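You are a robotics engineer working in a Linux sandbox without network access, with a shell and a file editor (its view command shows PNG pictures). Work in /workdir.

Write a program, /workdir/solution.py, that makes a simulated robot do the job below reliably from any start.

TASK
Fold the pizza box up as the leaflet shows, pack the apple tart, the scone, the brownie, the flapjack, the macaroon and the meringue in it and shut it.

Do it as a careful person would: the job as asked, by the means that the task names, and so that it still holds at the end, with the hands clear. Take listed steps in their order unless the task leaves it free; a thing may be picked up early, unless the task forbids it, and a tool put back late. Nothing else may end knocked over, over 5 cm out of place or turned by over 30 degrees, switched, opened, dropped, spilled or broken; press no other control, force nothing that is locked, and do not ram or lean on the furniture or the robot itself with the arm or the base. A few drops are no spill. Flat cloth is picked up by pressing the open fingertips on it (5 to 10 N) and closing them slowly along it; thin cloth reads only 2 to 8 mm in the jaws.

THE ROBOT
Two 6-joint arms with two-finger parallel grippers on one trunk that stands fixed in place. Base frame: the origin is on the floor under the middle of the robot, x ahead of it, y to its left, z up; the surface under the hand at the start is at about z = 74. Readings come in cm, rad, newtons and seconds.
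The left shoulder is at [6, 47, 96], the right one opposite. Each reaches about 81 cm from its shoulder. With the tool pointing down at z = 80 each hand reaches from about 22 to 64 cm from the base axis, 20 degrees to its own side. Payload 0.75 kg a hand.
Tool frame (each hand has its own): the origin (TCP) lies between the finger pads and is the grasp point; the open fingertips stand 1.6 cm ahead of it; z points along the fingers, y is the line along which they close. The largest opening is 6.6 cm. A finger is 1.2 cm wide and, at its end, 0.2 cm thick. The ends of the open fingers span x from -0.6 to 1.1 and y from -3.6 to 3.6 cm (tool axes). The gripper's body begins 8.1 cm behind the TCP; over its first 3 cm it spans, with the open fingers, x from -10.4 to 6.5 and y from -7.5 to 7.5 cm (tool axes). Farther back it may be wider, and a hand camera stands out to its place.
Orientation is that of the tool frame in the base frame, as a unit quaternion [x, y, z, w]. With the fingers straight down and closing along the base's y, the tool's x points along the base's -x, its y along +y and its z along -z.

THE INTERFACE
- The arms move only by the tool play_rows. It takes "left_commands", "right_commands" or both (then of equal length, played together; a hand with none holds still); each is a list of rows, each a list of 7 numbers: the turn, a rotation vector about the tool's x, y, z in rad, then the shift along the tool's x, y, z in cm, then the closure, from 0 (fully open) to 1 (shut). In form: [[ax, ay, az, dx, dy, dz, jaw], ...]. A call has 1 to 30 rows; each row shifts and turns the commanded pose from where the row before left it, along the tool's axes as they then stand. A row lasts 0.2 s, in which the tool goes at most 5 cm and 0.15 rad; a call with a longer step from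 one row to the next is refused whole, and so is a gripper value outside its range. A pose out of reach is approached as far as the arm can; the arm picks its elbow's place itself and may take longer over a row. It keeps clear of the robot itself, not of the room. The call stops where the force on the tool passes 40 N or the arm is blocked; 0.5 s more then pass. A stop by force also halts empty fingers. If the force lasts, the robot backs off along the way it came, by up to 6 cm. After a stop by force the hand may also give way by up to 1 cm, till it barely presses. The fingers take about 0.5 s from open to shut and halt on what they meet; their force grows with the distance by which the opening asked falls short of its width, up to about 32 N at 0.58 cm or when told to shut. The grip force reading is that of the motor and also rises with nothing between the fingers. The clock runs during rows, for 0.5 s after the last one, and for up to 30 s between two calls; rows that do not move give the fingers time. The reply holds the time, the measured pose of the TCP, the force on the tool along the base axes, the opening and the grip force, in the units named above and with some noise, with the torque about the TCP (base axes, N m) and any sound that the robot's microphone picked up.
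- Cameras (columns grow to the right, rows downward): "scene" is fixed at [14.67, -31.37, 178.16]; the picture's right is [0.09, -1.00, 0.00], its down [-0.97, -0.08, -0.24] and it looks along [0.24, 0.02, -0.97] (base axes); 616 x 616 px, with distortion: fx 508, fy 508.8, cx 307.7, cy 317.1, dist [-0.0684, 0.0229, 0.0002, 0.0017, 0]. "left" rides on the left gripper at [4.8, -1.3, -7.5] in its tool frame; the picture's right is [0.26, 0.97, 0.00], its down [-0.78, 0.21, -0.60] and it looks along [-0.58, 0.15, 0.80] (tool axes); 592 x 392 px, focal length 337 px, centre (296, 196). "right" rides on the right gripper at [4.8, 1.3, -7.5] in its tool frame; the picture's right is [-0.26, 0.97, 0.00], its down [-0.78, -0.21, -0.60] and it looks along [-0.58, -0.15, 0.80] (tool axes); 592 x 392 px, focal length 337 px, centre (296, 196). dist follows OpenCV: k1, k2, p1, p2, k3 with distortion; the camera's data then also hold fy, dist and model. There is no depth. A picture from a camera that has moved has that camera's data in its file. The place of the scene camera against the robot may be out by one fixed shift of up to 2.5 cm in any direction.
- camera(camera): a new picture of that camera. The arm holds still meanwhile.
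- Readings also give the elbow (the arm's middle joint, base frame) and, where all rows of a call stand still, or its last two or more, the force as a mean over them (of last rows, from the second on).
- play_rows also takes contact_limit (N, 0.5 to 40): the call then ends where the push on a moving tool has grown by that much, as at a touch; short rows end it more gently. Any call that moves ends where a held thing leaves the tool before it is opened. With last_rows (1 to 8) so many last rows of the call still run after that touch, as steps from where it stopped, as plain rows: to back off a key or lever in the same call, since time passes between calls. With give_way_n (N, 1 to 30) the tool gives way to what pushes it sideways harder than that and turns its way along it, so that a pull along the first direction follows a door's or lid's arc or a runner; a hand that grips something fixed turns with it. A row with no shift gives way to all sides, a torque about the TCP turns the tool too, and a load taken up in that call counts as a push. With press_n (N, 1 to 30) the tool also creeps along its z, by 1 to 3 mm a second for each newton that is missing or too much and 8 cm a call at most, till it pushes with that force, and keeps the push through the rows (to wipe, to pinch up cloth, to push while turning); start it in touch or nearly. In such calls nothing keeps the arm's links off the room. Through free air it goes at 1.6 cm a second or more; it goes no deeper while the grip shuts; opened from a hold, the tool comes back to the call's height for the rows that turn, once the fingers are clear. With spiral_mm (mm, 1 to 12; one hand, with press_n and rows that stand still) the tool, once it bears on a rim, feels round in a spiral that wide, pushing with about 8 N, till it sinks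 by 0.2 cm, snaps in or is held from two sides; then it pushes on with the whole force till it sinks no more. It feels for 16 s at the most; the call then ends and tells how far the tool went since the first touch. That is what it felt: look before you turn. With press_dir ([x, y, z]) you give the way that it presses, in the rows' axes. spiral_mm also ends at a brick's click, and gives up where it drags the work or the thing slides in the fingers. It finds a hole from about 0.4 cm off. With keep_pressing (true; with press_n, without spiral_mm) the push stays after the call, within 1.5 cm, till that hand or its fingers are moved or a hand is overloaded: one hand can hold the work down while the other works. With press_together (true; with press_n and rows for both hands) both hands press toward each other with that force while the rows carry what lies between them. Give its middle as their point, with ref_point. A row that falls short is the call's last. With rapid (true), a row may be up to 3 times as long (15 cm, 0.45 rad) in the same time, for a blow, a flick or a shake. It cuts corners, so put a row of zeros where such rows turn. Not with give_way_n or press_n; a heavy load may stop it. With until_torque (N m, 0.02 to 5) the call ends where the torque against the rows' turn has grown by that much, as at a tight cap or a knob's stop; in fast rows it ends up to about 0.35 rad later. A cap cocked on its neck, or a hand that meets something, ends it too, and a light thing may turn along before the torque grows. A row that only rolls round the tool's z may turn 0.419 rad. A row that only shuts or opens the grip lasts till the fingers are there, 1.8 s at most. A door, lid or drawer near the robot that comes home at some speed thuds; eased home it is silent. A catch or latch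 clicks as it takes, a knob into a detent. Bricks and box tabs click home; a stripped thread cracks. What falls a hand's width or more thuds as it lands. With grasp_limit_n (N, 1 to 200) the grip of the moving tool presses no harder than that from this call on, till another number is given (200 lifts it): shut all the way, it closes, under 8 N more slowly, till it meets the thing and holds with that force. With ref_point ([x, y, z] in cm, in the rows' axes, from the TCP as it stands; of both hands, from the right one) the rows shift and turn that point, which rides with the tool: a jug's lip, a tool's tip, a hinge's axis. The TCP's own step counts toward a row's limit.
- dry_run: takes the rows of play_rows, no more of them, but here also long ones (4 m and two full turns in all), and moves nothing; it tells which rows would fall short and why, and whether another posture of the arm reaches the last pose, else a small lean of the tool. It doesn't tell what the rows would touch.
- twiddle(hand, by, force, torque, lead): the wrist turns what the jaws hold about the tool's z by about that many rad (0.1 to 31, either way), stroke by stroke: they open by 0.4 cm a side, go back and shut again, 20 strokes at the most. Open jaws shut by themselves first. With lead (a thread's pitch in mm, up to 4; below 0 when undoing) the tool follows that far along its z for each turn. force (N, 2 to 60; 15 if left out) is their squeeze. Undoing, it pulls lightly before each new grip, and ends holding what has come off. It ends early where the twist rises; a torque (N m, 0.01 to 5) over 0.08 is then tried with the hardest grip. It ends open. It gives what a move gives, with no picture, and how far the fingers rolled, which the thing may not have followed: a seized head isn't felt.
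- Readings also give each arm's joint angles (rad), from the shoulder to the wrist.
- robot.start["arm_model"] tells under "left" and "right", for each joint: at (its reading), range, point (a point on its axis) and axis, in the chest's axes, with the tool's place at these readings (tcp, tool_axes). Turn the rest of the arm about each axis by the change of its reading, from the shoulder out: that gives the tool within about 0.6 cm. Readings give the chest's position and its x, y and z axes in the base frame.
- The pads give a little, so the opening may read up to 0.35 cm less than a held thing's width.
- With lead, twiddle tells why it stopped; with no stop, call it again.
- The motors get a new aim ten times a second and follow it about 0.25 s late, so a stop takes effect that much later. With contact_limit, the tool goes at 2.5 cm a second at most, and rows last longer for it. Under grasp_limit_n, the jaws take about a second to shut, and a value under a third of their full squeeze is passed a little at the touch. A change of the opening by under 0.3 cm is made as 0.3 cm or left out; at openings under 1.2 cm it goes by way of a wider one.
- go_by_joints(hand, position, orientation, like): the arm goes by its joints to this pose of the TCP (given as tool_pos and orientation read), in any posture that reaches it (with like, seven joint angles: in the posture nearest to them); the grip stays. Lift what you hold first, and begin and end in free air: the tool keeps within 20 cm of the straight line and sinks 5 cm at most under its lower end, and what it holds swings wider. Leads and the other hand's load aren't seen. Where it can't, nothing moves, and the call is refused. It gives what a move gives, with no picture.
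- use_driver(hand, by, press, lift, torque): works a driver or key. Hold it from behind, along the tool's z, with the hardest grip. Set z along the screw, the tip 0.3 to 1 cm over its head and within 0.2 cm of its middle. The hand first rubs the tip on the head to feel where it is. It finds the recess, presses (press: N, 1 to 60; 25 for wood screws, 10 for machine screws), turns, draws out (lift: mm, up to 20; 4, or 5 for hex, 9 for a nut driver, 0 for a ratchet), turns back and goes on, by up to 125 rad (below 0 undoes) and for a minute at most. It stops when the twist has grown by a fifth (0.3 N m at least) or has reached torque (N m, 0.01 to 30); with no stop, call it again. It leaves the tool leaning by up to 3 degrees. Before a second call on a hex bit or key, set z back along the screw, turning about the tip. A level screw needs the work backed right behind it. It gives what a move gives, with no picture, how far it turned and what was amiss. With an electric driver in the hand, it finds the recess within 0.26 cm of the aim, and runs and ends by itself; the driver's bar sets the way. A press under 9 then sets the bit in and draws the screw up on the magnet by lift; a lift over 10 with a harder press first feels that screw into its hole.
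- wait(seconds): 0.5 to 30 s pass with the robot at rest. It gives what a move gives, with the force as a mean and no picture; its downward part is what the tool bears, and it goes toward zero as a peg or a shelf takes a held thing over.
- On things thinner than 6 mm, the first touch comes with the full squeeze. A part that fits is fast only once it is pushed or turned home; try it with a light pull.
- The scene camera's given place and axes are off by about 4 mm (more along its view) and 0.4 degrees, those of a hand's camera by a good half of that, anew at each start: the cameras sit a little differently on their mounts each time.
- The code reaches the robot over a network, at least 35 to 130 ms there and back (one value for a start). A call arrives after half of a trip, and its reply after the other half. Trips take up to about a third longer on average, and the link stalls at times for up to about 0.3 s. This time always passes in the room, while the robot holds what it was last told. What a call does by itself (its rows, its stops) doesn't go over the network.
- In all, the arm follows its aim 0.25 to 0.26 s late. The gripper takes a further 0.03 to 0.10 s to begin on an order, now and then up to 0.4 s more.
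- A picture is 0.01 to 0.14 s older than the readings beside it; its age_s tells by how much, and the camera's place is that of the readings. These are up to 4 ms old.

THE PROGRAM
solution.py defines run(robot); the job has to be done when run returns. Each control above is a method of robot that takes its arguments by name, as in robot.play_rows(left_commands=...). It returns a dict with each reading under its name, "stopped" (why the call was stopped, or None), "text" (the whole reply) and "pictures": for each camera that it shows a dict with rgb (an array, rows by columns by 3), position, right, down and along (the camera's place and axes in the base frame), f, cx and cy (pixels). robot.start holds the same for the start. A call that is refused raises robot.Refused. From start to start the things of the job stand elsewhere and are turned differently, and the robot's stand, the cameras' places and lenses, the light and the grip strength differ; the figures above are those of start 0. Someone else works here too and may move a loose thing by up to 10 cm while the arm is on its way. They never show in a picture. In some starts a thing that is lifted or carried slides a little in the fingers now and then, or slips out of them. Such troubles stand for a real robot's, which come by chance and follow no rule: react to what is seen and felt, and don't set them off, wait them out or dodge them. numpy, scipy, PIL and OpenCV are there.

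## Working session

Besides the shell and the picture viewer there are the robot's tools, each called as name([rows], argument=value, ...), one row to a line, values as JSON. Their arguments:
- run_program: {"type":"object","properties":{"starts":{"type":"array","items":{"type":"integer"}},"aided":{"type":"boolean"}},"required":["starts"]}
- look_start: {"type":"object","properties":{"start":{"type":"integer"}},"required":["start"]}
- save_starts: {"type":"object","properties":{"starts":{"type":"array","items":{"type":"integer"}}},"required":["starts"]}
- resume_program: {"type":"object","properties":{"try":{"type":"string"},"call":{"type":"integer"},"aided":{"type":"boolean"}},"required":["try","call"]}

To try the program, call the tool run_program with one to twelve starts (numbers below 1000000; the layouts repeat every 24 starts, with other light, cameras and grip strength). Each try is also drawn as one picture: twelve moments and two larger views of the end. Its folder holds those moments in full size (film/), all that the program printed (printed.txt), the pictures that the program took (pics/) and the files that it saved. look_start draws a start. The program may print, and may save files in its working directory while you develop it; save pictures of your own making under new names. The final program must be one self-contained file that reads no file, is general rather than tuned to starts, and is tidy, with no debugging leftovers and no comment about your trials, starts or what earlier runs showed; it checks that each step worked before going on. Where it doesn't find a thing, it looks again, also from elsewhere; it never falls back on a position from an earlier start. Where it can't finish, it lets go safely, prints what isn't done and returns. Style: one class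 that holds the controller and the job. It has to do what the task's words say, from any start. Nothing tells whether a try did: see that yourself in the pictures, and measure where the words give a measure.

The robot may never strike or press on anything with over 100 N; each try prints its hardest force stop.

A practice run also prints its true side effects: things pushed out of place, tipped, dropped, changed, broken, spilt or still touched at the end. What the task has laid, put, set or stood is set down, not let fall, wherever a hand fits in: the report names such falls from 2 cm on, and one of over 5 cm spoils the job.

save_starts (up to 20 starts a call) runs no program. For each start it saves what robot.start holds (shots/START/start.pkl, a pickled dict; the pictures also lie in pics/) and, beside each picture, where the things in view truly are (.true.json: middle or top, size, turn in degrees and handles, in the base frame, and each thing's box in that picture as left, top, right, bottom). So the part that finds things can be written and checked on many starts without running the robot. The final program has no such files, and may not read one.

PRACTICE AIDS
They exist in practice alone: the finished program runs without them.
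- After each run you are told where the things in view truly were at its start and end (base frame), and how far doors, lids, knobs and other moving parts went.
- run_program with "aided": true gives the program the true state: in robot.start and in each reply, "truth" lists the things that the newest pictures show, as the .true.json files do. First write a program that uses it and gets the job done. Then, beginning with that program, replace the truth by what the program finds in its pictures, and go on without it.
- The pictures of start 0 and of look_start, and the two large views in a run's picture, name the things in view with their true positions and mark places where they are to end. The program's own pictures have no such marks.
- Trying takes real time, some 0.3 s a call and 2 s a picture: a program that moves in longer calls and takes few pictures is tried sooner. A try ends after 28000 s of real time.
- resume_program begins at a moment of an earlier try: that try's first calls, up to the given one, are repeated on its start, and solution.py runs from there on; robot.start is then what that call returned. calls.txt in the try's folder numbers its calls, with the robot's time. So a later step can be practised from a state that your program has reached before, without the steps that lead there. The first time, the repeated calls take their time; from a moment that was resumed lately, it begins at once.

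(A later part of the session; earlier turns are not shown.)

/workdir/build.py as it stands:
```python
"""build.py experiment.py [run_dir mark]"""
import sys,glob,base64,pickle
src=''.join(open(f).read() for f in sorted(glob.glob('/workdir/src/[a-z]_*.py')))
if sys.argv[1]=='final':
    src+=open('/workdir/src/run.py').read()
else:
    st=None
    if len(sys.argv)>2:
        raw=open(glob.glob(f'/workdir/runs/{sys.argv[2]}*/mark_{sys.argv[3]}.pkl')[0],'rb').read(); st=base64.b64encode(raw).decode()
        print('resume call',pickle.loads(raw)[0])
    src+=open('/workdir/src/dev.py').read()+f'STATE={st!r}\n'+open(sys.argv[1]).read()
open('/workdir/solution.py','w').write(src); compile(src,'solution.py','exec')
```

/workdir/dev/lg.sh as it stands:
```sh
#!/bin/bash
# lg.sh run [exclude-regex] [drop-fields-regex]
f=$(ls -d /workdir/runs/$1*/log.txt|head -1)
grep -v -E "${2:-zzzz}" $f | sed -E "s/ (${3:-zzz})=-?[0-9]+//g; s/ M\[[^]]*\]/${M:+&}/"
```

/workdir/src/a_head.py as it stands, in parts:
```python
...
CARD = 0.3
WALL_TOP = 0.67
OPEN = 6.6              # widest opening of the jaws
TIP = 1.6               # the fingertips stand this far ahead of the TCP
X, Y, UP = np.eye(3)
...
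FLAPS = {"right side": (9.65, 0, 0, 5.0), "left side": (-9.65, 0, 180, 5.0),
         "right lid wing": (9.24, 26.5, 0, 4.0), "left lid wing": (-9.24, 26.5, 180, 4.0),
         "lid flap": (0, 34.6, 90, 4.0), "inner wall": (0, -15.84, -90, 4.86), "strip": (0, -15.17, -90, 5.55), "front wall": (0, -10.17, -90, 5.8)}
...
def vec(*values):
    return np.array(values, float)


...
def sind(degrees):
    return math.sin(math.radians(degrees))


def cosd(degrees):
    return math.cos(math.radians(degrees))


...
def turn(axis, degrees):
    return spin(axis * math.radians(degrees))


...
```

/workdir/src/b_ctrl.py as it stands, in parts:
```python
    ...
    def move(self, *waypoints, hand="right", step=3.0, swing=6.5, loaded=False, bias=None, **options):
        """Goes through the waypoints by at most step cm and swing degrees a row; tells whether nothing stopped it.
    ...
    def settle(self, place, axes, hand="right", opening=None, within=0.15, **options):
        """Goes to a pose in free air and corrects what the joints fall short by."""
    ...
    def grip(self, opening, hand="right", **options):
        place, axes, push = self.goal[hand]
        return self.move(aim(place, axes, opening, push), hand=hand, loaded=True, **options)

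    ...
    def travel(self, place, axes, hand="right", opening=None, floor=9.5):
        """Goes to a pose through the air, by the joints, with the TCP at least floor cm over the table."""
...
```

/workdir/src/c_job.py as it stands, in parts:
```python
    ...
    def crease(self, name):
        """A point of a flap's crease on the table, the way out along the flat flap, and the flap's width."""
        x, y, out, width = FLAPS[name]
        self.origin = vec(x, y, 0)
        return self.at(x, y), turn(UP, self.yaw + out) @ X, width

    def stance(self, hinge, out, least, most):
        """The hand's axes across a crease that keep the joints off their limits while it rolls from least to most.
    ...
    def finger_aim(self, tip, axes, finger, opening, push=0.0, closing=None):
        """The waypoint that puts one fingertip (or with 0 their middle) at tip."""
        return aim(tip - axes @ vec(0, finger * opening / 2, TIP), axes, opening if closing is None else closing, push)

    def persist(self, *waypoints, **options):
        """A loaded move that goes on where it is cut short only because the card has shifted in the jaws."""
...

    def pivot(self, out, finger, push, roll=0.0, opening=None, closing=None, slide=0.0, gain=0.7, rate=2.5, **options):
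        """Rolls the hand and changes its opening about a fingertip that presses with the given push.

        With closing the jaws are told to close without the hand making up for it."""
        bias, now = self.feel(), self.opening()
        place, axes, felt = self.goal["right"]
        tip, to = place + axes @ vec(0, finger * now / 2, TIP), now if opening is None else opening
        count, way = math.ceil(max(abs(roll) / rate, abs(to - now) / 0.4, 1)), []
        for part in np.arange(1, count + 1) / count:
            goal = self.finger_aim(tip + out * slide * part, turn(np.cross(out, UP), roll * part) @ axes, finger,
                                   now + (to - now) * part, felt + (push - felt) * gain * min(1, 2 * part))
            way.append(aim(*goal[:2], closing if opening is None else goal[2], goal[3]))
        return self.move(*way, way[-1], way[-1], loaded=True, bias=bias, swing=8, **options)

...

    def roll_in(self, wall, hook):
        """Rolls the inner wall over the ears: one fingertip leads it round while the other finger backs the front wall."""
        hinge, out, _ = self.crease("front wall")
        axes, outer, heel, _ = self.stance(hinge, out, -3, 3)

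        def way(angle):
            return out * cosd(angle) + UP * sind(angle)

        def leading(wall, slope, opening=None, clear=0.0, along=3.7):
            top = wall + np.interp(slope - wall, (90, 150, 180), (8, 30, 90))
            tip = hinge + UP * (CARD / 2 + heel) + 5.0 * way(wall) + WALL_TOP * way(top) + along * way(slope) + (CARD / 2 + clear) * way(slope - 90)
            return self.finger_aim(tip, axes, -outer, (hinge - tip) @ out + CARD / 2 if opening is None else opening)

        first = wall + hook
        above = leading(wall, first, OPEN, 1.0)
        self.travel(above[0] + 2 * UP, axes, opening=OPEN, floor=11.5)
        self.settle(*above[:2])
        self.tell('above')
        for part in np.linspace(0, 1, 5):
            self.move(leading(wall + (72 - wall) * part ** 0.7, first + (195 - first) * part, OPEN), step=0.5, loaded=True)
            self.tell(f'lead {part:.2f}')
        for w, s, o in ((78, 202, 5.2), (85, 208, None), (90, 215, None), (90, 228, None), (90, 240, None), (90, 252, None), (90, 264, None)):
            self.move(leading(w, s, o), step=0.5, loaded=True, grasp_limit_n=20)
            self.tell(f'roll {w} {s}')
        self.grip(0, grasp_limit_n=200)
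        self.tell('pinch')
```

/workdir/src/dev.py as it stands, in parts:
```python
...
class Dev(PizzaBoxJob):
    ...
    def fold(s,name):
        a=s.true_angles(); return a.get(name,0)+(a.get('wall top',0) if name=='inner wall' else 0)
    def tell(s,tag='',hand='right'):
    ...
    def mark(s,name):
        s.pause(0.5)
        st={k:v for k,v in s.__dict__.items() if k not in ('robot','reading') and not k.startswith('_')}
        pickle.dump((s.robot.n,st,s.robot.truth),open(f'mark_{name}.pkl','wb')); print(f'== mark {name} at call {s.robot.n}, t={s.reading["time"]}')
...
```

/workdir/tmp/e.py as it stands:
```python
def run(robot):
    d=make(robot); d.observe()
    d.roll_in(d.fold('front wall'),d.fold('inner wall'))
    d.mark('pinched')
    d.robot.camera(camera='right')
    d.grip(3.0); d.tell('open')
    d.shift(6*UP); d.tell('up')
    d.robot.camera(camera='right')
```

```bash
cd /workdir && grep -h -E "(Rs|Ls)=1[2-9][0-9]" runs/0[0-3]*/log.txt runs/0[0-3]*/printed.txt 2>/dev/null | cut -c1-170 | tail -25; grep -n "139" tmp/c_job_old2.py | head
```

```text
207 bent 139.0: op 0.20/32 F [ 1 -1  7] M [-0.06  0.3   0.19] tips [1.74 0.96 1.16][1.61 0.97 1.31] box 41.3,-42.7,193.4 Rs=37 Ls=137 Lfe=-2
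208 held: op 0.20/32 F [2 0 6] M [-0.17  0.1   0.04] tips [1.8  1.03 1.11][1.67 1.04 1.26] box 41.3,-42.6,193.5 Rs=37 Ls=138 Lfe=-6 Lbe=-6
70 bent 139.0: op 0.20/32 F[-6 0 4] M[0. -0.3 0. ] [-2. -0.8 1.8][-1.9 -0.8 2. ] box 52.1,-34.0,178.6 Rs=137
71 held: op 0.20/32 F[-5 0 3] M[0. -0.2 0. ] [-2. -0.7 1.8][-1.9 -0.7 1.9] box 52.2,-34.0,178.3 Rfe=-5 Rs=138 Rbe=-5
173 bent 139.0: op 0.22/32 F[2 0 6] M[-0.3 0.2 -0.1] [1.9 0.9 1.2][1.7 0.9 1.4] box 37.8,-43.5,189.7 Rs=81 Ls=137 Lfe=-2 Lbe=-2
174 held: op 0.20/32 F[2 0 5] M[-0.2 0.1 0.1] [1.9 0.9 1.2][1.8 0.9 1.3] box 37.8,-43.5,189.7 Rs=81 Ls=138 Lfe=-6 Lbe=-6
71 bent: op 0.28/32 F [-16   1  28] M [-1.69 -3.96 -0.62] tips [-2.5  -0.65  3.08][-2.35 -0.64  3.32] box 48.6,-42.2,177.8 z74.9 t4 Rfe=-8 Rs=139 Rbe=-8 Ls=4
72 held: op 0.28/32 F [-12   2  26] M [-1.59 -3.6  -0.39] tips [-2.53 -0.7   3.06][-2.38 -0.69  3.3 ] box 48.7,-42.2,177.8 z74.9 t4 Rfe=-9 Rs=139 Rbe=-9 Ls=4
73 125: op 0.20/33 F [-4  1  1] M [ 0.17 -0.24 -0.04] tips [-1.84 -0.69  2.55][-1.67 -0.7   2.66] box 47.9,-42.1,178.7 z74.3 t1 Rs=124
74 132: op 0.20/32 F [-3  1  1] M [ 0.21 -0.2  -0.02] tips [-2.08 -0.74  2.3 ][-1.92 -0.74  2.43] box 47.9,-42.1,178.8 z74.3 t1 Rs=130
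75 139: op 0.20/32 F [-6  0  3] M [ 0.21 -0.34 -0.06] tips [-2.27 -0.76  2.06][-2.14 -0.77  2.21] box 47.9,-42.2,179.1 z74.2 t1 Rs=136 Rfe=-2
76 146: op 0.25/32 F [-6  2  4] M [ 0.04 -0.49  0.14] tips [-2.3  -0.75  1.82][-2.16 -0.75  2.02] box 48.1,-42.2,179.0 Rs=140 Rbe=-5 Rfe=-6
59 bent 139.0: op 0.20/32 F [-2  0  3] M [ 0.   -0.38  0.16] tips [-1.39 -0.27  1.32][-1.26 -0.27  1.47] box 43.0,-42.0,184.6 Rs=137
60 held: op 0.20/32 F [-2  0  2] M [-0.01 -0.22  0.11] tips [-1.45 -0.26  1.27][-1.32 -0.26  1.42] box 43.0,-42.0,184.5 Rfe=-5 Rs=138 Rbe=-5
112 bent 139.0: op 0.22/32 F [ 2 -1  5] M [-0.02  0.32  0.36] tips [1.83 0.82 1.14][1.68 0.83 1.31] box 35.6,-43.4,196.6 Rs=81 Ls=137 Lfe=-2 Lbe=-2
113 held: op 0.20/32 F [ 1 -1  3] M [-0.2   0.17  0.11] tips [1.86 0.8  1.11][1.73 0.8  1.26] box 35.5,-43.4,196.6 Rs=81 Ls=138 Lfe=-6 Lbe=-6
```

View /workdir/tmp/m.png

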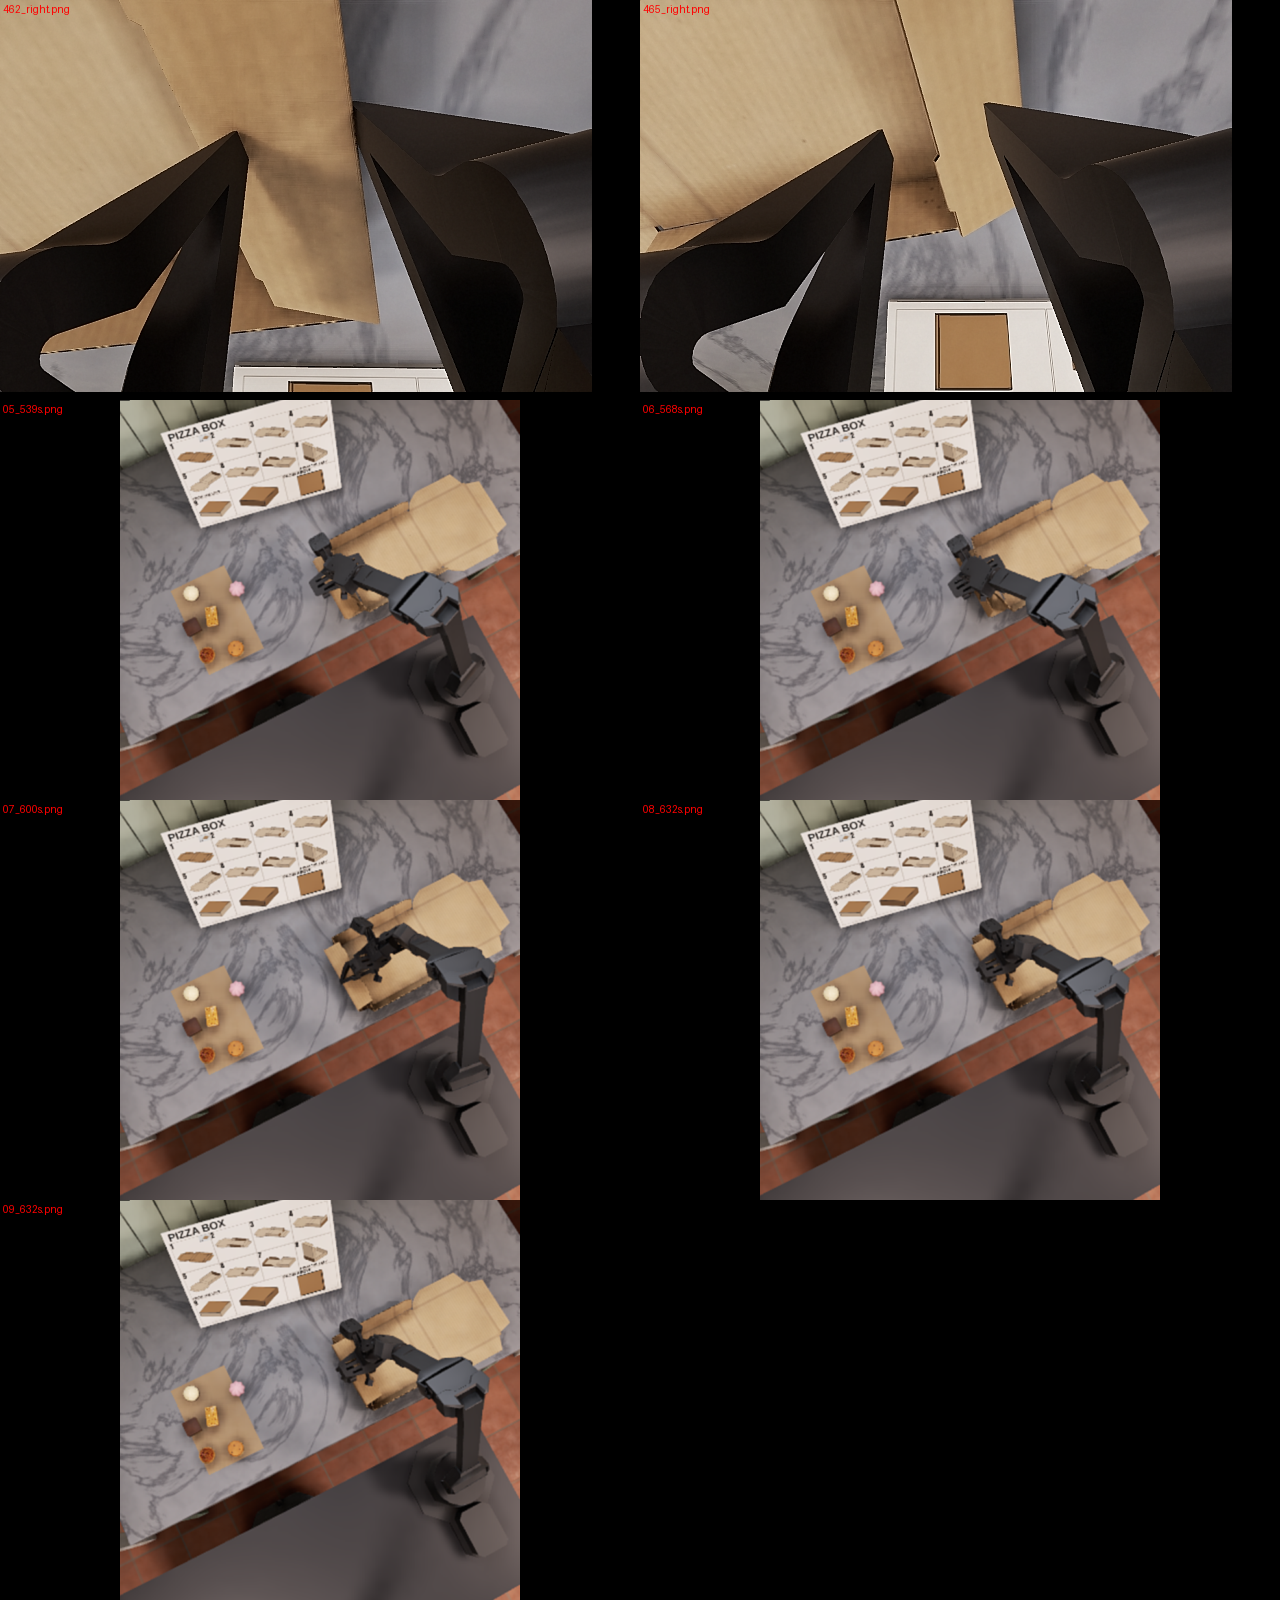

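```bash
cd /workdir && python3 - <<'E'
s=open('src/c_job.py').read()
i=s.index('    def roll_in(')
s=s[:i]+'''    def roll_in(self, wall, hook):
        """Takes the inner wall between the pads, draws the front wall upright by it and rolls it down over the ears."""
        hinge, out, width = self.crease("inner wall")
        hinge, out, _ = self.crease("front wall")
        first, span = wall + hook, width + 0.3
        axes, outer, heel, _ = self.stance(hinge, out, 0, first - 180)

        def way(angle):
            return out * cosd(angle) + UP * sind(angle)

        def holding(wall, slope, roll, opening, sunk=0.0, depth=1.3):
            """The pads lie on the inner wall's edge and on its fold."""
            rolled = turn(np.cross(out, UP), roll) @ axes
            corner = hinge + UP * (CARD / 2 - sunk) + 5.0 * way(wall) + WALL_TOP * way(wall + 10)
            across = span * cosd(slope - 180 - roll)
            tips = corner + (across / 2 - CARD / 2) * way(180 + roll) + (depth + span * sind(slope - 180 - roll)) * rolled[:, 2]
            return self.finger_aim(tips, rolled, 0, opening)

        above = holding(wall, first, first - 180, OPEN, depth=-1.0)
        self.travel(*above[:2], opening=OPEN, floor=12)
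        self.settle(*above[:2])
        self.tell('above')
        self.move(holding(wall, first, first - 180, OPEN), step=1.0)
        self.tell('astride')
        self.grip(span - 1.2, grasp_limit_n=12)
        self.tell('gripped')
        for w, s, sunk in ((55, 155, 0), (62, 166, 0), (70, 172, 0.2), (78, 172, 0.4), (85, 170, 0.5), (91, 168, 0.5)):
            self.persist(holding(w, s, s - 180, span - 1.2, sunk), step=0.5, swing=3)
            self.tell(f'raise {w} {s}')
        for s in (185, 200, 212, 224):
            self.persist(holding(91, s, 0, span * cosd(s - 180) - 1.0, 0.5), step=0.5, swing=3)
            self.tell(f'roll {s}')
        for opening in (3.0, 2.2, 1.5, 0.9):
            self.persist(self.finger_aim(hinge + out * CARD / 2 + UP * (0.9 + heel), axes, outer, opening, closing=opening - 0.5), step=0.5)
            self.tell(f'close {opening}')
        self.grip(0, grasp_limit_n=200)
        self.tell('pinch')
'''
open('src/c_job.py','w').write(s)
E
python3 build.py tmp/e.py 037 front3
```

```text
resume call 389
```

resume_program(try="runs/037_start9", call=389, aided=true)

```text
start 9: the program ran to its end; ended at 700 s after 27 calls; force stops 0; side effects: none; picture: runs/039_start9/film.png
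truly, at the start (base frame, cm): pizza box middle [51.5, -33.4, 74.1], turned 176.0 degrees; apple tart middle [40.4, 6.2, 74.9], turned -104.0 degrees; pizza box inside top [51.5, -33.5, 74.3], turned 176.0 degrees; scone middle [38.5, -1.5, 75.2], turned -29.0 degrees; brownie middle [49.2, 6.7, 75.0], turned -88.0 degrees; flapjack middle [49.5, 0.7, 74.9], turned -17.0 degrees; macaroon middle [58.0, 3.3, 75.2], turned -73.0 degrees; meringue middle [53.5, -8.6, 75.2], turned -98.0 degrees; folded green t-shirt middle [45.6, 86.1, 77.0], turned -89.0 degrees; folded blue t-shirt middle [46.1, 86.6, 75.0], turned -91.0 degrees; pizza box right front ear middle [40.2, -19.8, 74.1], turned to -0.0 degrees (shut 90.0, open 0.0); pizza box right side middle [39.4, -32.6, 74.1], turned to 0.0 degrees (shut 90.0, open 0.0); pizza box wall top middle [52.6, -17.9, 74.1], turned to -0.0 degrees (shut 90.0, open 0.0); pizza box inner wall middle [52.7, -15.1, 74.1], turned to 0.0 degrees (shut 90.0, open 0.0); pizza box front wall middle [52.4, -20.7, 74.1], turned to -0.0 degrees (shut 90.0, open 0.0); pizza box right back ear middle [38.6, -45.2, 74.1], turned to 0.0 degrees (shut 90.0, open 0.0)
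truly, at the end (base frame, cm): pizza box middle [42.7, -52.7, 74.2], turned -176.0 degrees; apple tart middle [40.4, 6.2, 74.9], turned -104.0 degrees; scone middle [38.5, -1.5, 75.2], turned -29.0 degrees; brownie middle [49.2, 6.7, 75.0], turned -88.0 degrees; flapjack middle [49.5, 0.7, 74.9], turned -17.0 degrees; macaroon middle [58.0, 3.3, 75.2], turned -73.0 degrees; meringue middle [53.5, -8.6, 75.2], turned -98.0 degrees; pizza box inner wall middle [41.9, -39.3, 79.8], turned to 74.6 degrees (shut 90.0, open 0.0); pizza box wall top middle [41.8, -38.3, 77.4], turned to 8.5 degrees (shut 90.0, open 0.0); pizza box front wall middle [42.0, -40.5, 75.7], turned to 37.0 degrees (shut 90.0, open 0.0); pizza box right front ear middle [34.5, -42.5, 77.2], turned to 72.6 degrees (shut 90.0, open 0.0); pizza box left side middle [52.9, -52.0, 76.6], turned to 77.2 degrees (shut 90.0, open 0.0); pizza box right side middle [32.5, -53.3, 76.6], turned to 76.4 degrees (shut 90.0, open 0.0); pizza box back wall middle [43.5, -65.3, 74.2], turned to -0.0 degrees (shut 90.0, open 0.0); pizza box left back ear middle [53.7, -64.6, 76.6], turned to -1.0 degrees (shut 90.0, open 0.0); folded green t-shirt middle [45.6, 86.1, 77.0], turned -89.0 degrees
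truly, parts that move: pizza box right front ear turns from 90 (shut) to 0 (open) degrees: -0 at the start, -0 to 103.9 on the way, 72.6 at the end; pizza box right side turns from 90 (shut) to 0 (open) degrees: 0 at the start, 0 to 77.3 on the way, 76.4 at the end; pizza box wall top turns from 90 (shut) to 0 (open) degrees: -0 at the start, -0 to 12.8 on the way, 8.5 at the end; pizza box inner wall turns from 90 (shut) to 0 (open) degrees: 0 at the start, 0 to 97.2 on the way, 74.6 at the end; pizza box front wall turns from 90 (shut) to 0 (open) degrees: -0 at the start, -0 to 67.4 on the way, 37 at the end; pizza box right back ear turns from 90 (shut) to 0 (open) degrees: 0 at the start, -0.9 to 0 on the way, -0.9 at the end; pizza box left side turns from 90 (shut) to 0 (open) degrees: 75.3 at the start, 75.3 to 77.4 on the way, 77.2 at the end; pizza box back wall turns from 90 (shut) to 0 (open) degrees: -0 at the start, -0 to 0.7 on the way, -0 at the end
== mark pinched at call 412, t=697.2
```

```bash
cd /workdir && dev/lg.sh 039 zzz "Ls|Lfe"
```

```text
393 above: op 6.61/0 F[0 0 -3] [-0.1 -5. 4.3][-0.2 -0.8 9.4] box 42.4,-48.8,182.2 Rfe=74 Rs=75 Wt=7 Iw=75 Fw=48
394 astride: op 6.61/0 F[4 3 -2] [0.4 -3.6 3.1][0.4 0.6 8.2] box 42.4,-48.8,182.2 Rfe=74 Rs=75 Wt=7 Iw=75 Fw=48
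395 gripped: op 4.96/9 F[3 3 -1] [0.4 -4. 3.8][0.4 -0.8 7.6] box 42.4,-49.8,182.0 z74.8 t2 Rfe=73 Rs=75 Wt=5 Iw=88 Fw=36
396 raise 55 155: op 4.87/9 F[5 2 -1] [0.2 -3.4 3.9][0.3 1. 6. ] box 42.5,-49.4,182.2 Rfe=81 Rs=75 Wt=8 Iw=97 Fw=51
397 raise 62 166: op 4.87/10 F[3 0 2] [0.1 -2.7 4.4][0.1 2.1 5.6] box 42.5,-49.3,182.5 Rfe=96 Rs=75 Wt=8 Iw=97 Fw=62
398 raise 70 172: op 4.87/10 F[2 2 3] [-0. -2.3 4.6][0. 2.5 5.3] box 42.5,-49.3,182.5 Rfe=103 Rs=76 Wt=8 Iw=97 Fw=67
399 raise 78 172: op 4.87/10 F[4 4 4] [0. -2.3 4.6][0.1 2.6 5.3] box 42.5,-49.4,182.8 Rfe=104 Rs=76 Wt=8 Iw=97 Fw=67
400 raise 85 170: op 4.87/9 F[0 -1 0] [0. -2.4 4.6][0.1 2.4 5.5] box 42.5,-50.7,183.0 Rfe=98 Rs=77 Wt=8 Iw=97 Fw=65
401 raise 91 168: op 4.87/9 F[0 1 0] [0.1 -2.6 4.7][0.2 2.2 5.6] box 42.7,-51.5,182.7 z74.3 t1 Rfe=94 Rs=77 Wt=8 Iw=97 Fw=63
402 roll 185: op 4.62/9 F[3 0 2] [-0. -2.8 4.4][0. 1.8 4.4] box 42.6,-51.6,183.2 Rfe=92 Rs=77 Wt=8 Iw=97 Fw=62
  [403] STOP row 3: the held thing left the tool; the commanded pose is now the mea
404 roll 200: op 3.86/1 F[1 0 -1] [0.3 -3.8 2.4][0.4 0. 2.5] box 42.4,-53.0,183.6 Rfe=76 Rs=77 Wt=9 Iw=93 Fw=48
405 roll 212: op 3.33/0 F[1 1 2] [0.3 -3.9 2. ][0.4 -0.6 2. ] box 42.5,-53.4,183.6 Rfe=75 Rs=77 Wt=7 Iw=86 Fw=46
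406 roll 224: op 2.52/24 F[-5 -4 19] [0.3 -3.9 1.6][0.4 -1.4 1.6] box 42.6,-53.6,184.0 Rfe=74 Rs=76 Wt=10 Iw=76 Fw=44
407 close 3.0: op 2.52/3 F[-4 0 3] [-0.6 -4.4 1.9][-0.5 -1.9 1.9] box 42.7,-53.3,183.6 Rfe=73 Rs=76 Wt=9 Iw=75 Fw=39
408 close 2.2: op 2.35/9 F[-3 -3 6] [-0.6 -4.3 1.9][-0.5 -2. 1.9] box 42.8,-53.3,183.6 Rfe=73 Rs=76 Wt=9 Iw=75 Fw=40
409 close 1.5: op 2.30/8 F[-5 -2 5] [-0.6 -4.3 2. ][-0.5 -2. 2. ] box 42.8,-53.1,183.5 Rfe=73 Rs=76 Wt=10 Iw=75 Fw=40
410 close 0.9: op 2.27/10 F[-5 -3 6] [-0.6 -4.3 2. ][-0.5 -2. 2. ] box 42.8,-53.1,183.5 Rfe=73 Rs=76 Wt=10 Iw=75 Fw=40
411 pinch: op 2.10/30 F[-5 -4 13] [-0.6 -4.2 2. ][-0.5 -2.1 2.1] box 42.8,-53.1,183.3 Rfe=73 Rs=76 Wt=13 Iw=68 Fw=41
414 open: op 3.08/1 F[-4 -2 4] [-0.6 -5. 1.8][-0.5 -1.9 1.8] box 42.7,-52.7,183.6 Rfe=73 Rs=76 Iw=75 Fw=37
415 up: op 3.05/0 F[0 0 -2] [-1. -5.1 8.2][-0.9 -2.1 8.1] box 42.7,-52.7,183.6 Rfe=73 Rs=76 Iw=75 Fw=37
```

```bash
cd /workdir && python3 - <<'E'
s=open('src/c_job.py').read()
s=s.replace("axes, outer, heel, _ = self.stance(hinge, out, 0, first - 180)","axes, outer, heel, _ = self.stance(hinge, out, 15, -32)")
s=s.replace("holding(wall, first, first - 180, OPEN","holding(wall, first, -32, OPEN")
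s=s.replace("""        for w, s, sunk in ((55, 155, 0), (62, 166, 0), (70, 172, 0.2), (78, 172, 0.4), (85, 170, 0.5), (91, 168, 0.5)):
            self.persist(holding(w, s, s - 180, span - 1.2, sunk), step=0.5, swing=3)
""","""        skew = first - 148
        for w, s, slip, sunk in ((55, 155, 0, 0), (62, 167, 0, 0.1), (70, 178, 0, 0.3), (76, 180, 5, 0.5), (82, 178, 10, 0.5), (87, 174, 14, 0.5), (92, 170, 18, 0.5)):
            self.persist(holding(w, s, s - 180 - skew - slip, span - 1.2, sunk), step=0.5, swing=3, grasp_limit_n=16)
""")
open('src/c_job.py','w').write(s)
E
python3 build.py tmp/e.py 037 front3
```

```text
resume call 389
```

resume_program(try="runs/037_start9", call=389, aided=true)

```text
start 9: the program ran to its end; ended at 698 s after 25 calls; force stops 0; side effects: none; picture: runs/040_start9/film.png
truly, at the start (base frame, cm): pizza box middle [51.5, -33.4, 74.1], turned 176.0 degrees; apple tart middle [40.4, 6.2, 74.9], turned -104.0 degrees; pizza box inside top [51.5, -33.5, 74.3], turned 176.0 degrees; scone middle [38.5, -1.5, 75.2], turned -29.0 degrees; brownie middle [49.2, 6.7, 75.0], turned -88.0 degrees; flapjack middle [49.5, 0.7, 74.9], turned -17.0 degrees; macaroon middle [58.0, 3.3, 75.2], turned -73.0 degrees; meringue middle [53.5, -8.6, 75.2], turned -98.0 degrees; folded green t-shirt middle [45.6, 86.1, 77.0], turned -89.0 degrees; folded blue t-shirt middle [46.1, 86.6, 75.0], turned -91.0 degrees; pizza box right front ear middle [40.2, -19.8, 74.1], turned to -0.0 degrees (shut 90.0, open 0.0); pizza box right side middle [39.4, -32.6, 74.1], turned to 0.0 degrees (shut 90.0, open 0.0); pizza box wall top middle [52.6, -17.9, 74.1], turned to -0.0 degrees (shut 90.0, open 0.0); pizza box inner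 wall middle [52.7, -15.1, 74.1], turned to 0.0 degrees (shut 90.0, open 0.0); pizza box front wall middle [52.4, -20.7, 74.1], turned to -0.0 degrees (shut 90.0, open 0.0); pizza box right back ear middle [38.6, -45.2, 74.1], turned to 0.0 degrees (shut 90.0, open 0.0)
truly, at the end (base frame, cm): pizza box middle [42.4, -53.5, 74.1], turned -178.0 degrees; apple tart middle [40.4, 6.2, 74.9], turned -104.0 degrees; scone middle [38.5, -1.5, 75.2], turned -29.0 degrees; brownie middle [49.2, 6.7, 75.0], turned -88.0 degrees; flapjack middle [49.5, 0.7, 74.9], turned -17.0 degrees; macaroon middle [58.0, 3.3, 75.2], turned -73.0 degrees; meringue middle [53.5, -8.6, 75.2], turned -98.0 degrees; pizza box inner wall middle [41.8, -39.7, 79.7], turned to 74.4 degrees (shut 90.0, open 0.0); pizza box front wall middle [41.9, -41.2, 75.6], turned to 34.6 degrees (shut 90.0, open 0.0); pizza box right front ear middle [34.3, -42.9, 77.2], turned to 69.2 degrees (shut 90.0, open 0.0); pizza box left side middle [52.7, -53.0, 76.6], turned to 75.3 degrees (shut 90.0, open 0.0); pizza box right side middle [32.1, -53.9, 76.6], turned to 76.0 degrees (shut 90.0, open 0.0); pizza box back wall middle [42.9, -66.1, 74.1], turned to -0.0 degrees (shut 90.0, open 0.0); folded green t-shirt middle [45.6, 86.1, 77.0], turned -89.0 degrees; pizza box left back ear middle [53.3, -65.6, 76.6], turned to -1.0 degrees (shut 90.0, open 0.0); pizza box right back ear middle [32.7, -66.5, 76.6], turned to -0.9 degrees (shut 90.0, open 0.0)
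truly, parts that move: pizza box right front ear turns from 90 (shut) to 0 (open) degrees: -0 at the start, -0 to 74.1 on the way, 69.2 at the end; pizza box right side turns from 90 (shut) to 0 (open) degrees: 0 at the start, 0 to 76 on the way, 76 at the end; pizza box wall top turns from 90 (shut) to 0 (open) degrees: -0 at the start, -0 to 20.4 on the way, 6.3 at the end; pizza box inner wall turns from 90 (shut) to 0 (open) degrees: 0 at the start, 0 to 102.9 on the way, 74.4 at the end; pizza box front wall turns from 90 (shut) to 0 (open) degrees: -0 at the start, -0 to 47.6 on the way, 34.6 at the end; pizza box right back ear turns from 90 (shut) to 0 (open) degrees: 0 at the start, -0.9 to 0 on the way, -0.9 at the end; pizza box left side turns from 90 (shut) to 0 (open) degrees: 75.3 at the start, 75.3 to 75.3 on the way, 75.3 at the end; pizza box back wall turns from 90 (shut) to 0 (open) degrees: -0 at the start, -0.1 to -0 on the way, -0 at the end
== mark pinched at call 410, t=695.6
```

```bash
cd /workdir && dev/lg.sh 040 zzz "Ls|Lfe"
```

```text
391 above: op 6.61/0 F[1 0 2] [-1.1 -5.9 5.9][-1.1 -0.3 9.4] box 42.4,-48.8,182.2 Rfe=74 Rs=75 Wt=7 Iw=75 Fw=48
392 astride: op 6.61/0 F[4 2 -2] [-0.1 -4.8 4. ][-0.2 0.8 7.6] box 42.4,-48.8,182.2 Rfe=74 Rs=75 Wt=7 Iw=75 Fw=48
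393 gripped: op 3.95/0 F[3 2 -2] [-0. -4.3 4.6][-0.1 -1. 6.7] box 42.4,-49.5,181.7 Rfe=73 Rs=75 Wt=6 Iw=73 Fw=43
394 raise 55 155: op 3.95/0 F[5 0 0] [-0.2 -4.1 4.9][-0.3 -0.2 5.4] box 42.4,-49.9,181.9 Rfe=73 Rs=75 Wt=7 Iw=80 Fw=42
  [395] !! right hand out of reach, approached as far as the arm can: row 4 (row 4: joint 6 at its end (1 is at the shoulder); short by 0.4 cm and 0.052 rad)
395 raise 62 167: op 3.95/0 F[4 1 -1] [-0.2 -3.9 5.1][-0.2 0. 4.9] box 42.3,-50.2,182.0 Rfe=73 Rs=75 Wt=7 Iw=82 Fw=41
  [396] !! right hand out of reach, approached as far as the arm can: row 1 (row 1: joint 6 at its end (1 is at the shoulder); short by 0.5 cm and 0.052 rad)
396 raise 70 178: op 3.95/0 F[4 0 -3] [-0.2 -4. 5.1][-0.2 -0.1 4.9] box 42.3,-50.2,182.0 Rfe=73 Rs=75 Wt=7 Iw=82 Fw=41
  [397] !! right hand out of reach, approached as far as the arm can: row 1 (row 1: joint 6 at its end (1 is at the shoulder); short by 0.5 cm and 0.035 rad)
397 raise 76 180: op 3.95/0 F[4 1 -3] [-0.3 -4. 5.3][-0.3 -0.1 5.1] box 42.3,-50.2,182.0 Rfe=73 Rs=75 Wt=7 Iw=82 Fw=41
  [398] !! right hand out of reach, approached as far as the arm can: row 2 (row 2: joint 6 at its end (1 is at the shoulder); short by 0.6 cm and 0.017 rad)
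398 raise 82 178: op 3.95/0 F[5 1 -2] [-0.4 -3.8 5.6][-0.3 0.1 5.4] box 42.3,-50.2,182.0 Rfe=73 Rs=75 Wt=7 Iw=82 Fw=41
399 raise 87 174: op 3.98/1 F[2 3 2] [-0.3 -3.4 5. ][-0.3 0.6 5. ] box 42.1,-52.1,182.5 Rfe=70 Rs=76 Wt=9 Iw=100 Fw=36
400 raise 92 170: op 3.95/0 F[-3 1 1] [-0.2 -3.4 4.9][-0.1 0.5 5.5] box 42.1,-53.0,182.5 Rfe=69 Rs=76 Wt=9 Iw=101 Fw=35
401 roll 185: op 4.26/0 F[2 1 1] [-0.2 -3.9 4.6][-0.2 0.4 4.6] box 42.1,-53.0,182.3 Rfe=69 Rs=76 Wt=9 Iw=98 Fw=33
402 roll 200: op 3.98/1 F[2 2 4] [-0.1 -4.5 3.8][-0.1 -0.5 3.8] box 42.0,-53.5,182.9 Rfe=69 Rs=76 Wt=9 Iw=103 Fw=23
403 roll 212: op 3.39/1 F[2 1 3] [0. -5.4 2.8][0.1 -2. 2.7] box 42.0,-54.6,183.5 Rfe=69 Rs=76 Wt=9 Iw=99 Fw=18
404 roll 224: op 2.77/0 F[1 0 3] [0.3 -5.6 1.9][0.4 -2.8 1.8] box 42.0,-55.0,183.6 Rfe=69 Rs=76 Wt=8 Iw=89 Fw=26
405 close 3.0: op 2.46/0 F[-6 -1 1] [-0.9 -5.5 2.5][-0.8 -3. 2.5] box 42.4,-54.5,182.5 Rfe=69 Rs=76 Wt=8 Iw=82 Fw=29
406 close 2.2: op 1.68/0 F[-4 0 1] [-0.9 -5.2 2.5][-0.9 -3.5 2.4] box 42.4,-54.2,182.5 Rfe=69 Rs=76 Wt=6 Iw=77 Fw=29
407 close 1.5: op 1.32/14 F[-4 -2 4] [-0.9 -5.1 2.5][-0.9 -3.8 2.5] box 42.4,-54.1,182.5 Rfe=69 Rs=76 Wt=11 Iw=68 Fw=29
408 close 0.9: op 1.29/13 F[-5 -3 3] [-0.9 -5.1 2.6][-0.9 -3.8 2.6] box 42.4,-54.0,182.5 Rfe=69 Rs=76 Wt=11 Iw=67 Fw=29
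409 pinch: op 1.04/31 F[-4 -2 6] [-0.9 -5.1 2.6][-0.9 -4. 2.6] box 42.4,-54.0,182.5 Rfe=69 Rs=76 Wt=20 Iw=56 Fw=28
412 open: op 3.05/0 F[-2 -1 2] [-0.9 -6.3 2.5][-0.8 -3.2 2.5] box 42.4,-54.0,182.3 Rfe=69 Rs=76 Wt=7 Iw=74 Fw=33
413 up: op 3.02/0 F[0 0 -2] [-0.8 -5.9 8.3][-0.8 -2.9 8.3] box 42.4,-53.5,182.6 Rfe=69 Rs=76 Wt=6 Iw=74 Fw=34
```

```bash
cd /workdir && python3 - <<'E'
s=open('src/c_job.py').read()
s=s.replace("axes, outer, heel, _ = self.stance(hinge, out, 15, -32)","axes, outer, heel, _ = self.stance(hinge, out, -32, 15)")
s=s.replace("sunk=0.0, depth=1.3):","sunk=0.0, depth=1.0 + span * sind(max(148 - first, 0))):")
s=s.replace("OPEN, depth=-1.0)","OPEN, depth=-0.7)")
open('src/c_job.py','w').write(s)
E
python3 build.py tmp/e.py 037 front3
```

```text
resume call 389
```

resume_program(try="runs/037_start9", call=389, aided=true)

```text
start 9: the program ran to its end; ended at 697 s after 27 calls; force stops 0; side effects: none; picture: runs/041_start9/film.png
truly, at the start (base frame, cm): pizza box middle [51.5, -33.4, 74.1], turned 176.0 degrees; apple tart middle [40.4, 6.2, 74.9], turned -104.0 degrees; pizza box inside top [51.5, -33.5, 74.3], turned 176.0 degrees; scone middle [38.5, -1.5, 75.2], turned -29.0 degrees; brownie middle [49.2, 6.7, 75.0], turned -88.0 degrees; flapjack middle [49.5, 0.7, 74.9], turned -17.0 degrees; macaroon middle [58.0, 3.3, 75.2], turned -73.0 degrees; meringue middle [53.5, -8.6, 75.2], turned -98.0 degrees; folded green t-shirt middle [45.6, 86.1, 77.0], turned -89.0 degrees; folded blue t-shirt middle [46.1, 86.6, 75.0], turned -91.0 degrees; pizza box right front ear middle [40.2, -19.8, 74.1], turned to -0.0 degrees (shut 90.0, open 0.0); pizza box right side middle [39.4, -32.6, 74.1], turned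 to 0.0 degrees (shut 90.0, open 0.0); pizza box wall top middle [52.6, -17.9, 74.1], turned to -0.0 degrees (shut 90.0, open 0.0); pizza box inner wall middle [52.7, -15.1, 74.1], turned to 0.0 degrees (shut 90.0, open 0.0); pizza box front wall middle [52.4, -20.7, 74.1], turned to -0.0 degrees (shut 90.0, open 0.0); pizza box right back ear middle [38.6, -45.2, 74.1], turned to 0.0 degrees (shut 90.0, open 0.0)
truly, at the end (base frame, cm): pizza box middle [43.0, -52.9, 74.2], turned -178.0 degrees; apple tart middle [40.4, 6.2, 74.9], turned -104.0 degrees; pizza box inside top [43.0, -53.1, 74.3], turned -178.0 degrees; scone middle [38.5, -1.5, 75.2], turned -29.0 degrees; brownie middle [49.2, 6.7, 75.0], turned -88.0 degrees; flapjack middle [49.5, 0.7, 74.9], turned -17.0 degrees; macaroon middle [58.0, 3.3, 75.2], turned -73.0 degrees; meringue middle [53.5, -8.6, 75.2], turned -98.0 degrees; pizza box inner wall middle [42.4, -39.1, 79.6], turned to 74.4 degrees (shut 90.0, open 0.0); pizza box wall top middle [42.4, -38.3, 77.2], turned to 7.3 degrees (shut 90.0, open 0.0); pizza box front wall middle [42.5, -40.7, 75.5], turned to 33.6 degrees (shut 90.0, open 0.0); pizza box left front ear middle [50.1, -42.0, 77.3], turned to 74.0 degrees (shut 90.0, open 0.0); pizza box right front ear middle [35.0, -42.5, 77.3], turned to 72.4 degrees (shut 90.0, open 0.0); pizza box left side middle [53.3, -52.5, 76.6], turned to 75.3 degrees (shut 90.0, open 0.0); pizza box right side middle [32.7, -53.4, 76.6], turned to 74.9 degrees (shut 90.0, open 0.0); pizza box back wall middle [43.6, -65.6, 74.2], turned to 0.0 degrees (shut 90.0, open 0.0)
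truly, parts that move: pizza box right front ear turns from 90 (shut) to 0 (open) degrees: -0 at the start, -0 to 77.2 on the way, 72.4 at the end; pizza box right side turns from 90 (shut) to 0 (open) degrees: 0 at the start, 0 to 75.2 on the way, 74.9 at the end; pizza box wall top turns from 90 (shut) to 0 (open) degrees: -0 at the start, -0 to 14.6 on the way, 7.3 at the end; pizza box inner wall turns from 90 (shut) to 0 (open) degrees: 0 at the start, 0 to 96.1 on the way, 74.4 at the end; pizza box front wall turns from 90 (shut) to 0 (open) degrees: -0 at the start, -0 to 50.2 on the way, 33.6 at the end; pizza box right back ear turns from 90 (shut) to 0 (open) degrees: 0 at the start, -0.9 to 0 on the way, -0.9 at the end; pizza box left side turns from 90 (shut) to 0 (open) degrees: 75.3 at the start, 75.3 to 75.3 on the way, 75.3 at the end; pizza box back wall turns from 90 (shut) to 0 (open) degrees: -0 at the start, -0.1 to 0.1 on the way, 0 at the end
== mark pinched at call 412, t=694.4
```

```bash
cd /workdir && dev/lg.sh 041 zzz "Ls|Lfe"
```

```text
392 above: op 6.61/0 F[-1 0 -3] [0. -0.3 9.4][0. -5.9 5.9] box 42.4,-48.8,182.2 Rfe=74 Rs=75 Wt=7 Iw=75 Fw=48
393 astride: op 6.61/0 F[1 1 1] [-0.1 1.3 6.7][-0.1 -4.3 3.2] box 42.4,-48.8,182.2 Rfe=74 Rs=75 Wt=7 Iw=75 Fw=48
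394 gripped: op 4.54/10 F[0 0 1] [-0.1 0.3 6. ][-0.1 -3.6 3.6] box 42.4,-49.1,182.2 Rfe=74 Rs=75 Wt=7 Iw=75 Fw=48
395 raise 55 155: op 4.48/14 F[4 2 -1] [-0.4 0.8 4.5][-0.5 -3.6 4. ] box 42.4,-49.3,183.0 Rfe=77 Rs=75 Wt=8 Iw=96 Fw=50
  [396] STOP row 4: the held thing left the tool; the commanded pose is now the mea
397 raise 62 167: op 3.89/0 F[2 1 0] [-0.6 -0.1 3.9][-0.7 -3.9 4.3] box 42.5,-50.2,184.5 Rfe=73 Rs=75 Wt=8 Iw=92 Fw=46
398 raise 70 178: op 3.89/0 F[1 0 1] [-0.7 0.1 3.6][-0.8 -3.6 4.7] box 42.6,-50.6,184.5 Rfe=73 Rs=75 Wt=8 Iw=92 Fw=46
399 raise 76 180: op 3.92/0 F[0 1 2] [-0.6 -0.2 3.4][-0.7 -4. 4.3] box 42.7,-51.5,184.2 Rfe=73 Rs=75 Wt=8 Iw=92 Fw=39
400 raise 82 178: op 3.89/1 F[-2 0 -1] [-0.5 -0.5 3.5][-0.6 -4.4 3.9] box 42.7,-52.6,184.2 Rfe=73 Rs=75 Wt=8 Iw=92 Fw=34
401 raise 87 174: op 3.89/0 F[-3 0 1] [-0.5 -0.7 3.9][-0.7 -4.5 3.8] box 42.8,-53.5,184.0 Rfe=73 Rs=75 Wt=8 Iw=92 Fw=34
402 raise 92 170: op 3.89/0 F[-3 0 2] [-0.4 -1. 4.1][-0.6 -4.8 3.4] box 43.0,-54.7,183.9 Rfe=73 Rs=75 Wt=8 Iw=92 Fw=30
403 roll 185: op 4.20/0 F[1 0 2] [-0.5 -1.2 2.9][-0.6 -5.4 2.9] box 43.0,-54.7,183.9 Rfe=73 Rs=75 Wt=8 Iw=92 Fw=36
404 roll 200: op 3.89/0 F[0 0 2] [-0.4 -1.4 1.5][-0.5 -5.3 1.5] box 43.0,-54.7,183.9 Rfe=73 Rs=75 Wt=8 Iw=91 Fw=36
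405 roll 212: op 3.53/7 F[-4 -1 15] [-0.4 -1.7 0.8][-0.5 -5.3 0.8] box 43.0,-54.7,183.9 Rfe=73 Rs=75 Wt=10 Iw=91 Fw=17
406 roll 224: op 3.53/16 F[-14 -4 33] [-0.5 -1.7 0.7][-0.6 -5.3 0.7] box 43.0,-54.7,183.9 Rfe=73 Rs=75 Wt=15 Iw=91 Fw=16
407 close 3.0: op 2.58/1 F[-1 0 -2] [-0.4 -2.3 1.6][-0.5 -4.8 1.6] box 42.9,-53.6,183.2 Rfe=72 Rs=75 Wt=8 Iw=90 Fw=29
408 close 2.2: op 2.16/14 F[-4 -2 4] [-0.5 -2.5 1.8][-0.5 -4.6 1.8] box 43.0,-53.6,183.0 Rfe=72 Rs=75 Wt=10 Iw=81 Fw=32
409 close 1.5: op 2.13/15 F[-2 -3 4] [-0.5 -2.5 1.9][-0.5 -4.6 1.9] box 42.9,-53.5,182.9 Rfe=72 Rs=75 Wt=10 Iw=80 Fw=32
410 close 0.9: op 2.02/15 F[-4 -4 7] [-0.5 -2.6 2. ][-0.5 -4.6 2. ] box 43.0,-53.2,182.6 Rfe=72 Rs=75 Wt=11 Iw=77 Fw=33
411 pinch: op 1.96/30 F[-4 -4 10] [-0.5 -2.6 2. ][-0.5 -4.6 2. ] box 43.0,-53.2,182.5 Rfe=72 Rs=75 Wt=14 Iw=72 Fw=32
414 open: op 3.05/0 F[0 0 2] [-0.5 -2.2 2.1][-0.5 -5.3 2.1] box 43.0,-53.2,182.5 Rfe=72 Rs=75 Wt=8 Iw=74 Fw=34
415 up: op 3.05/0 F[0 1 -2] [-0.6 -2.4 8.2][-0.6 -5.4 8.2] box 43.0,-52.9,182.5 Rfe=72 Rs=75 Wt=7 Iw=74 Fw=34
```

```bash
cd /workdir && python3 - <<'E'
s=open('src/c_job.py').read()
s=s.replace("slide=0.0, gain=0.7, rate=2.5, **options):","slide=0.0, gain=0.7, rate=2.5, back=0.0, **options):")
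s=s.replace("tip, to = place + axes @ vec(0, finger * now / 2, TIP), now","tip, to = place + axes @ vec(0, finger * now / 2, TIP - back), now")
s=s.replace("""            goal = self.finger_aim(tip + out * slide * part, turn(np.cross(out, UP), roll * part) @ axes, finger,
""","""            rolled = turn(np.cross(out, UP), roll * part) @ axes
            goal = self.finger_aim(tip + out * slide * part + back * rolled[:, 2], rolled, finger,
""")
i=s.index('    def roll_in(')
s=s[:i]+'''    def roll_in(self, wall, hook):
        """Takes the inner wall between the pads, draws the front wall upright by it and rolls it down over the ears."""
        hinge, out, _ = self.crease("front wall")
        first, span, depth = wall + hook, FLAPS["inner wall"][3] + 0.3, 1.7
        start = float(np.clip(first - 180, 6 - wall - 0 * 90 - 0, 0)) if False else max(first - 180, wall - 90 + 4)
        skew = first - 180 - start
        axes, outer, heel, _ = self.stance(hinge, out, start, 20)

        def way(angle):
            return out * cosd(angle) + UP * sind(angle)

        def holding(wall, slope, opening, depth=depth):
            """The pads lie on the inner wall's edge and on its fold."""
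            roll = slope - 180 - skew
            rolled = turn(np.cross(out, UP), roll) @ axes
            corner = hinge + UP * CARD / 2 + 5.0 * way(wall) + WALL_TOP * way(wall + 10)
            return self.finger_aim(corner + (span * cosd(skew) - CARD) / 2 * way(180 + roll) + depth * rolled[:, 2], rolled, 0, opening)

        above = holding(wall, first, OPEN, depth=span * sind(skew) - 0.7)
        self.travel(*above[:2], opening=OPEN, floor=12)
        self.settle(*above[:2])
        self.tell('above')
        self.move(holding(wall, first, OPEN), step=1.0)
        self.tell('astride')
        self.grip(span - 1.5, grasp_limit_n=22)
        self.tell('gripped')
        for w, s in ((wall, 152), (56, 164), (66, 175), (76, 184), (84, 191)):
            self.persist(holding(w, s, span - 1.5), step=0.5, swing=3)
            self.tell(f'raise {w} {s}')
        push = -9 * UP - 2.5 * out
        self.pivot(out, outer, push, back=depth, gain=0.9)
        self.tell('press')
        for k in range(3):
            self.pivot(out, outer, push, back=depth, roll=-8, slide=-0.2)
            self.tell('unroll')
        for k in range(4):
            self.pivot(out, outer, push, back=depth, roll=10)
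            self.tell('roll')
        self.mark('rolled')
        for opening in (4.2, 3.6, 3.0, 2.2, 1.5, 0.9):
            self.persist(self.finger_aim(hinge + out * CARD / 2 + UP * (0.9 + heel), axes, outer, opening, closing=opening - 0.5), step=0.5, swing=3, grasp_limit_n=12)
            self.tell(f'close {opening}')
        self.grip(0, grasp_limit_n=200)
        self.tell('pinch')
'''
s=s.replace("float(np.clip(first - 180, 6 - wall - 0 * 90 - 0, 0)) if False else ","")
open('src/c_job.py','w').write(s)
E
python3 build.py tmp/e.py 037 front3
```

```text
resume call 389
```

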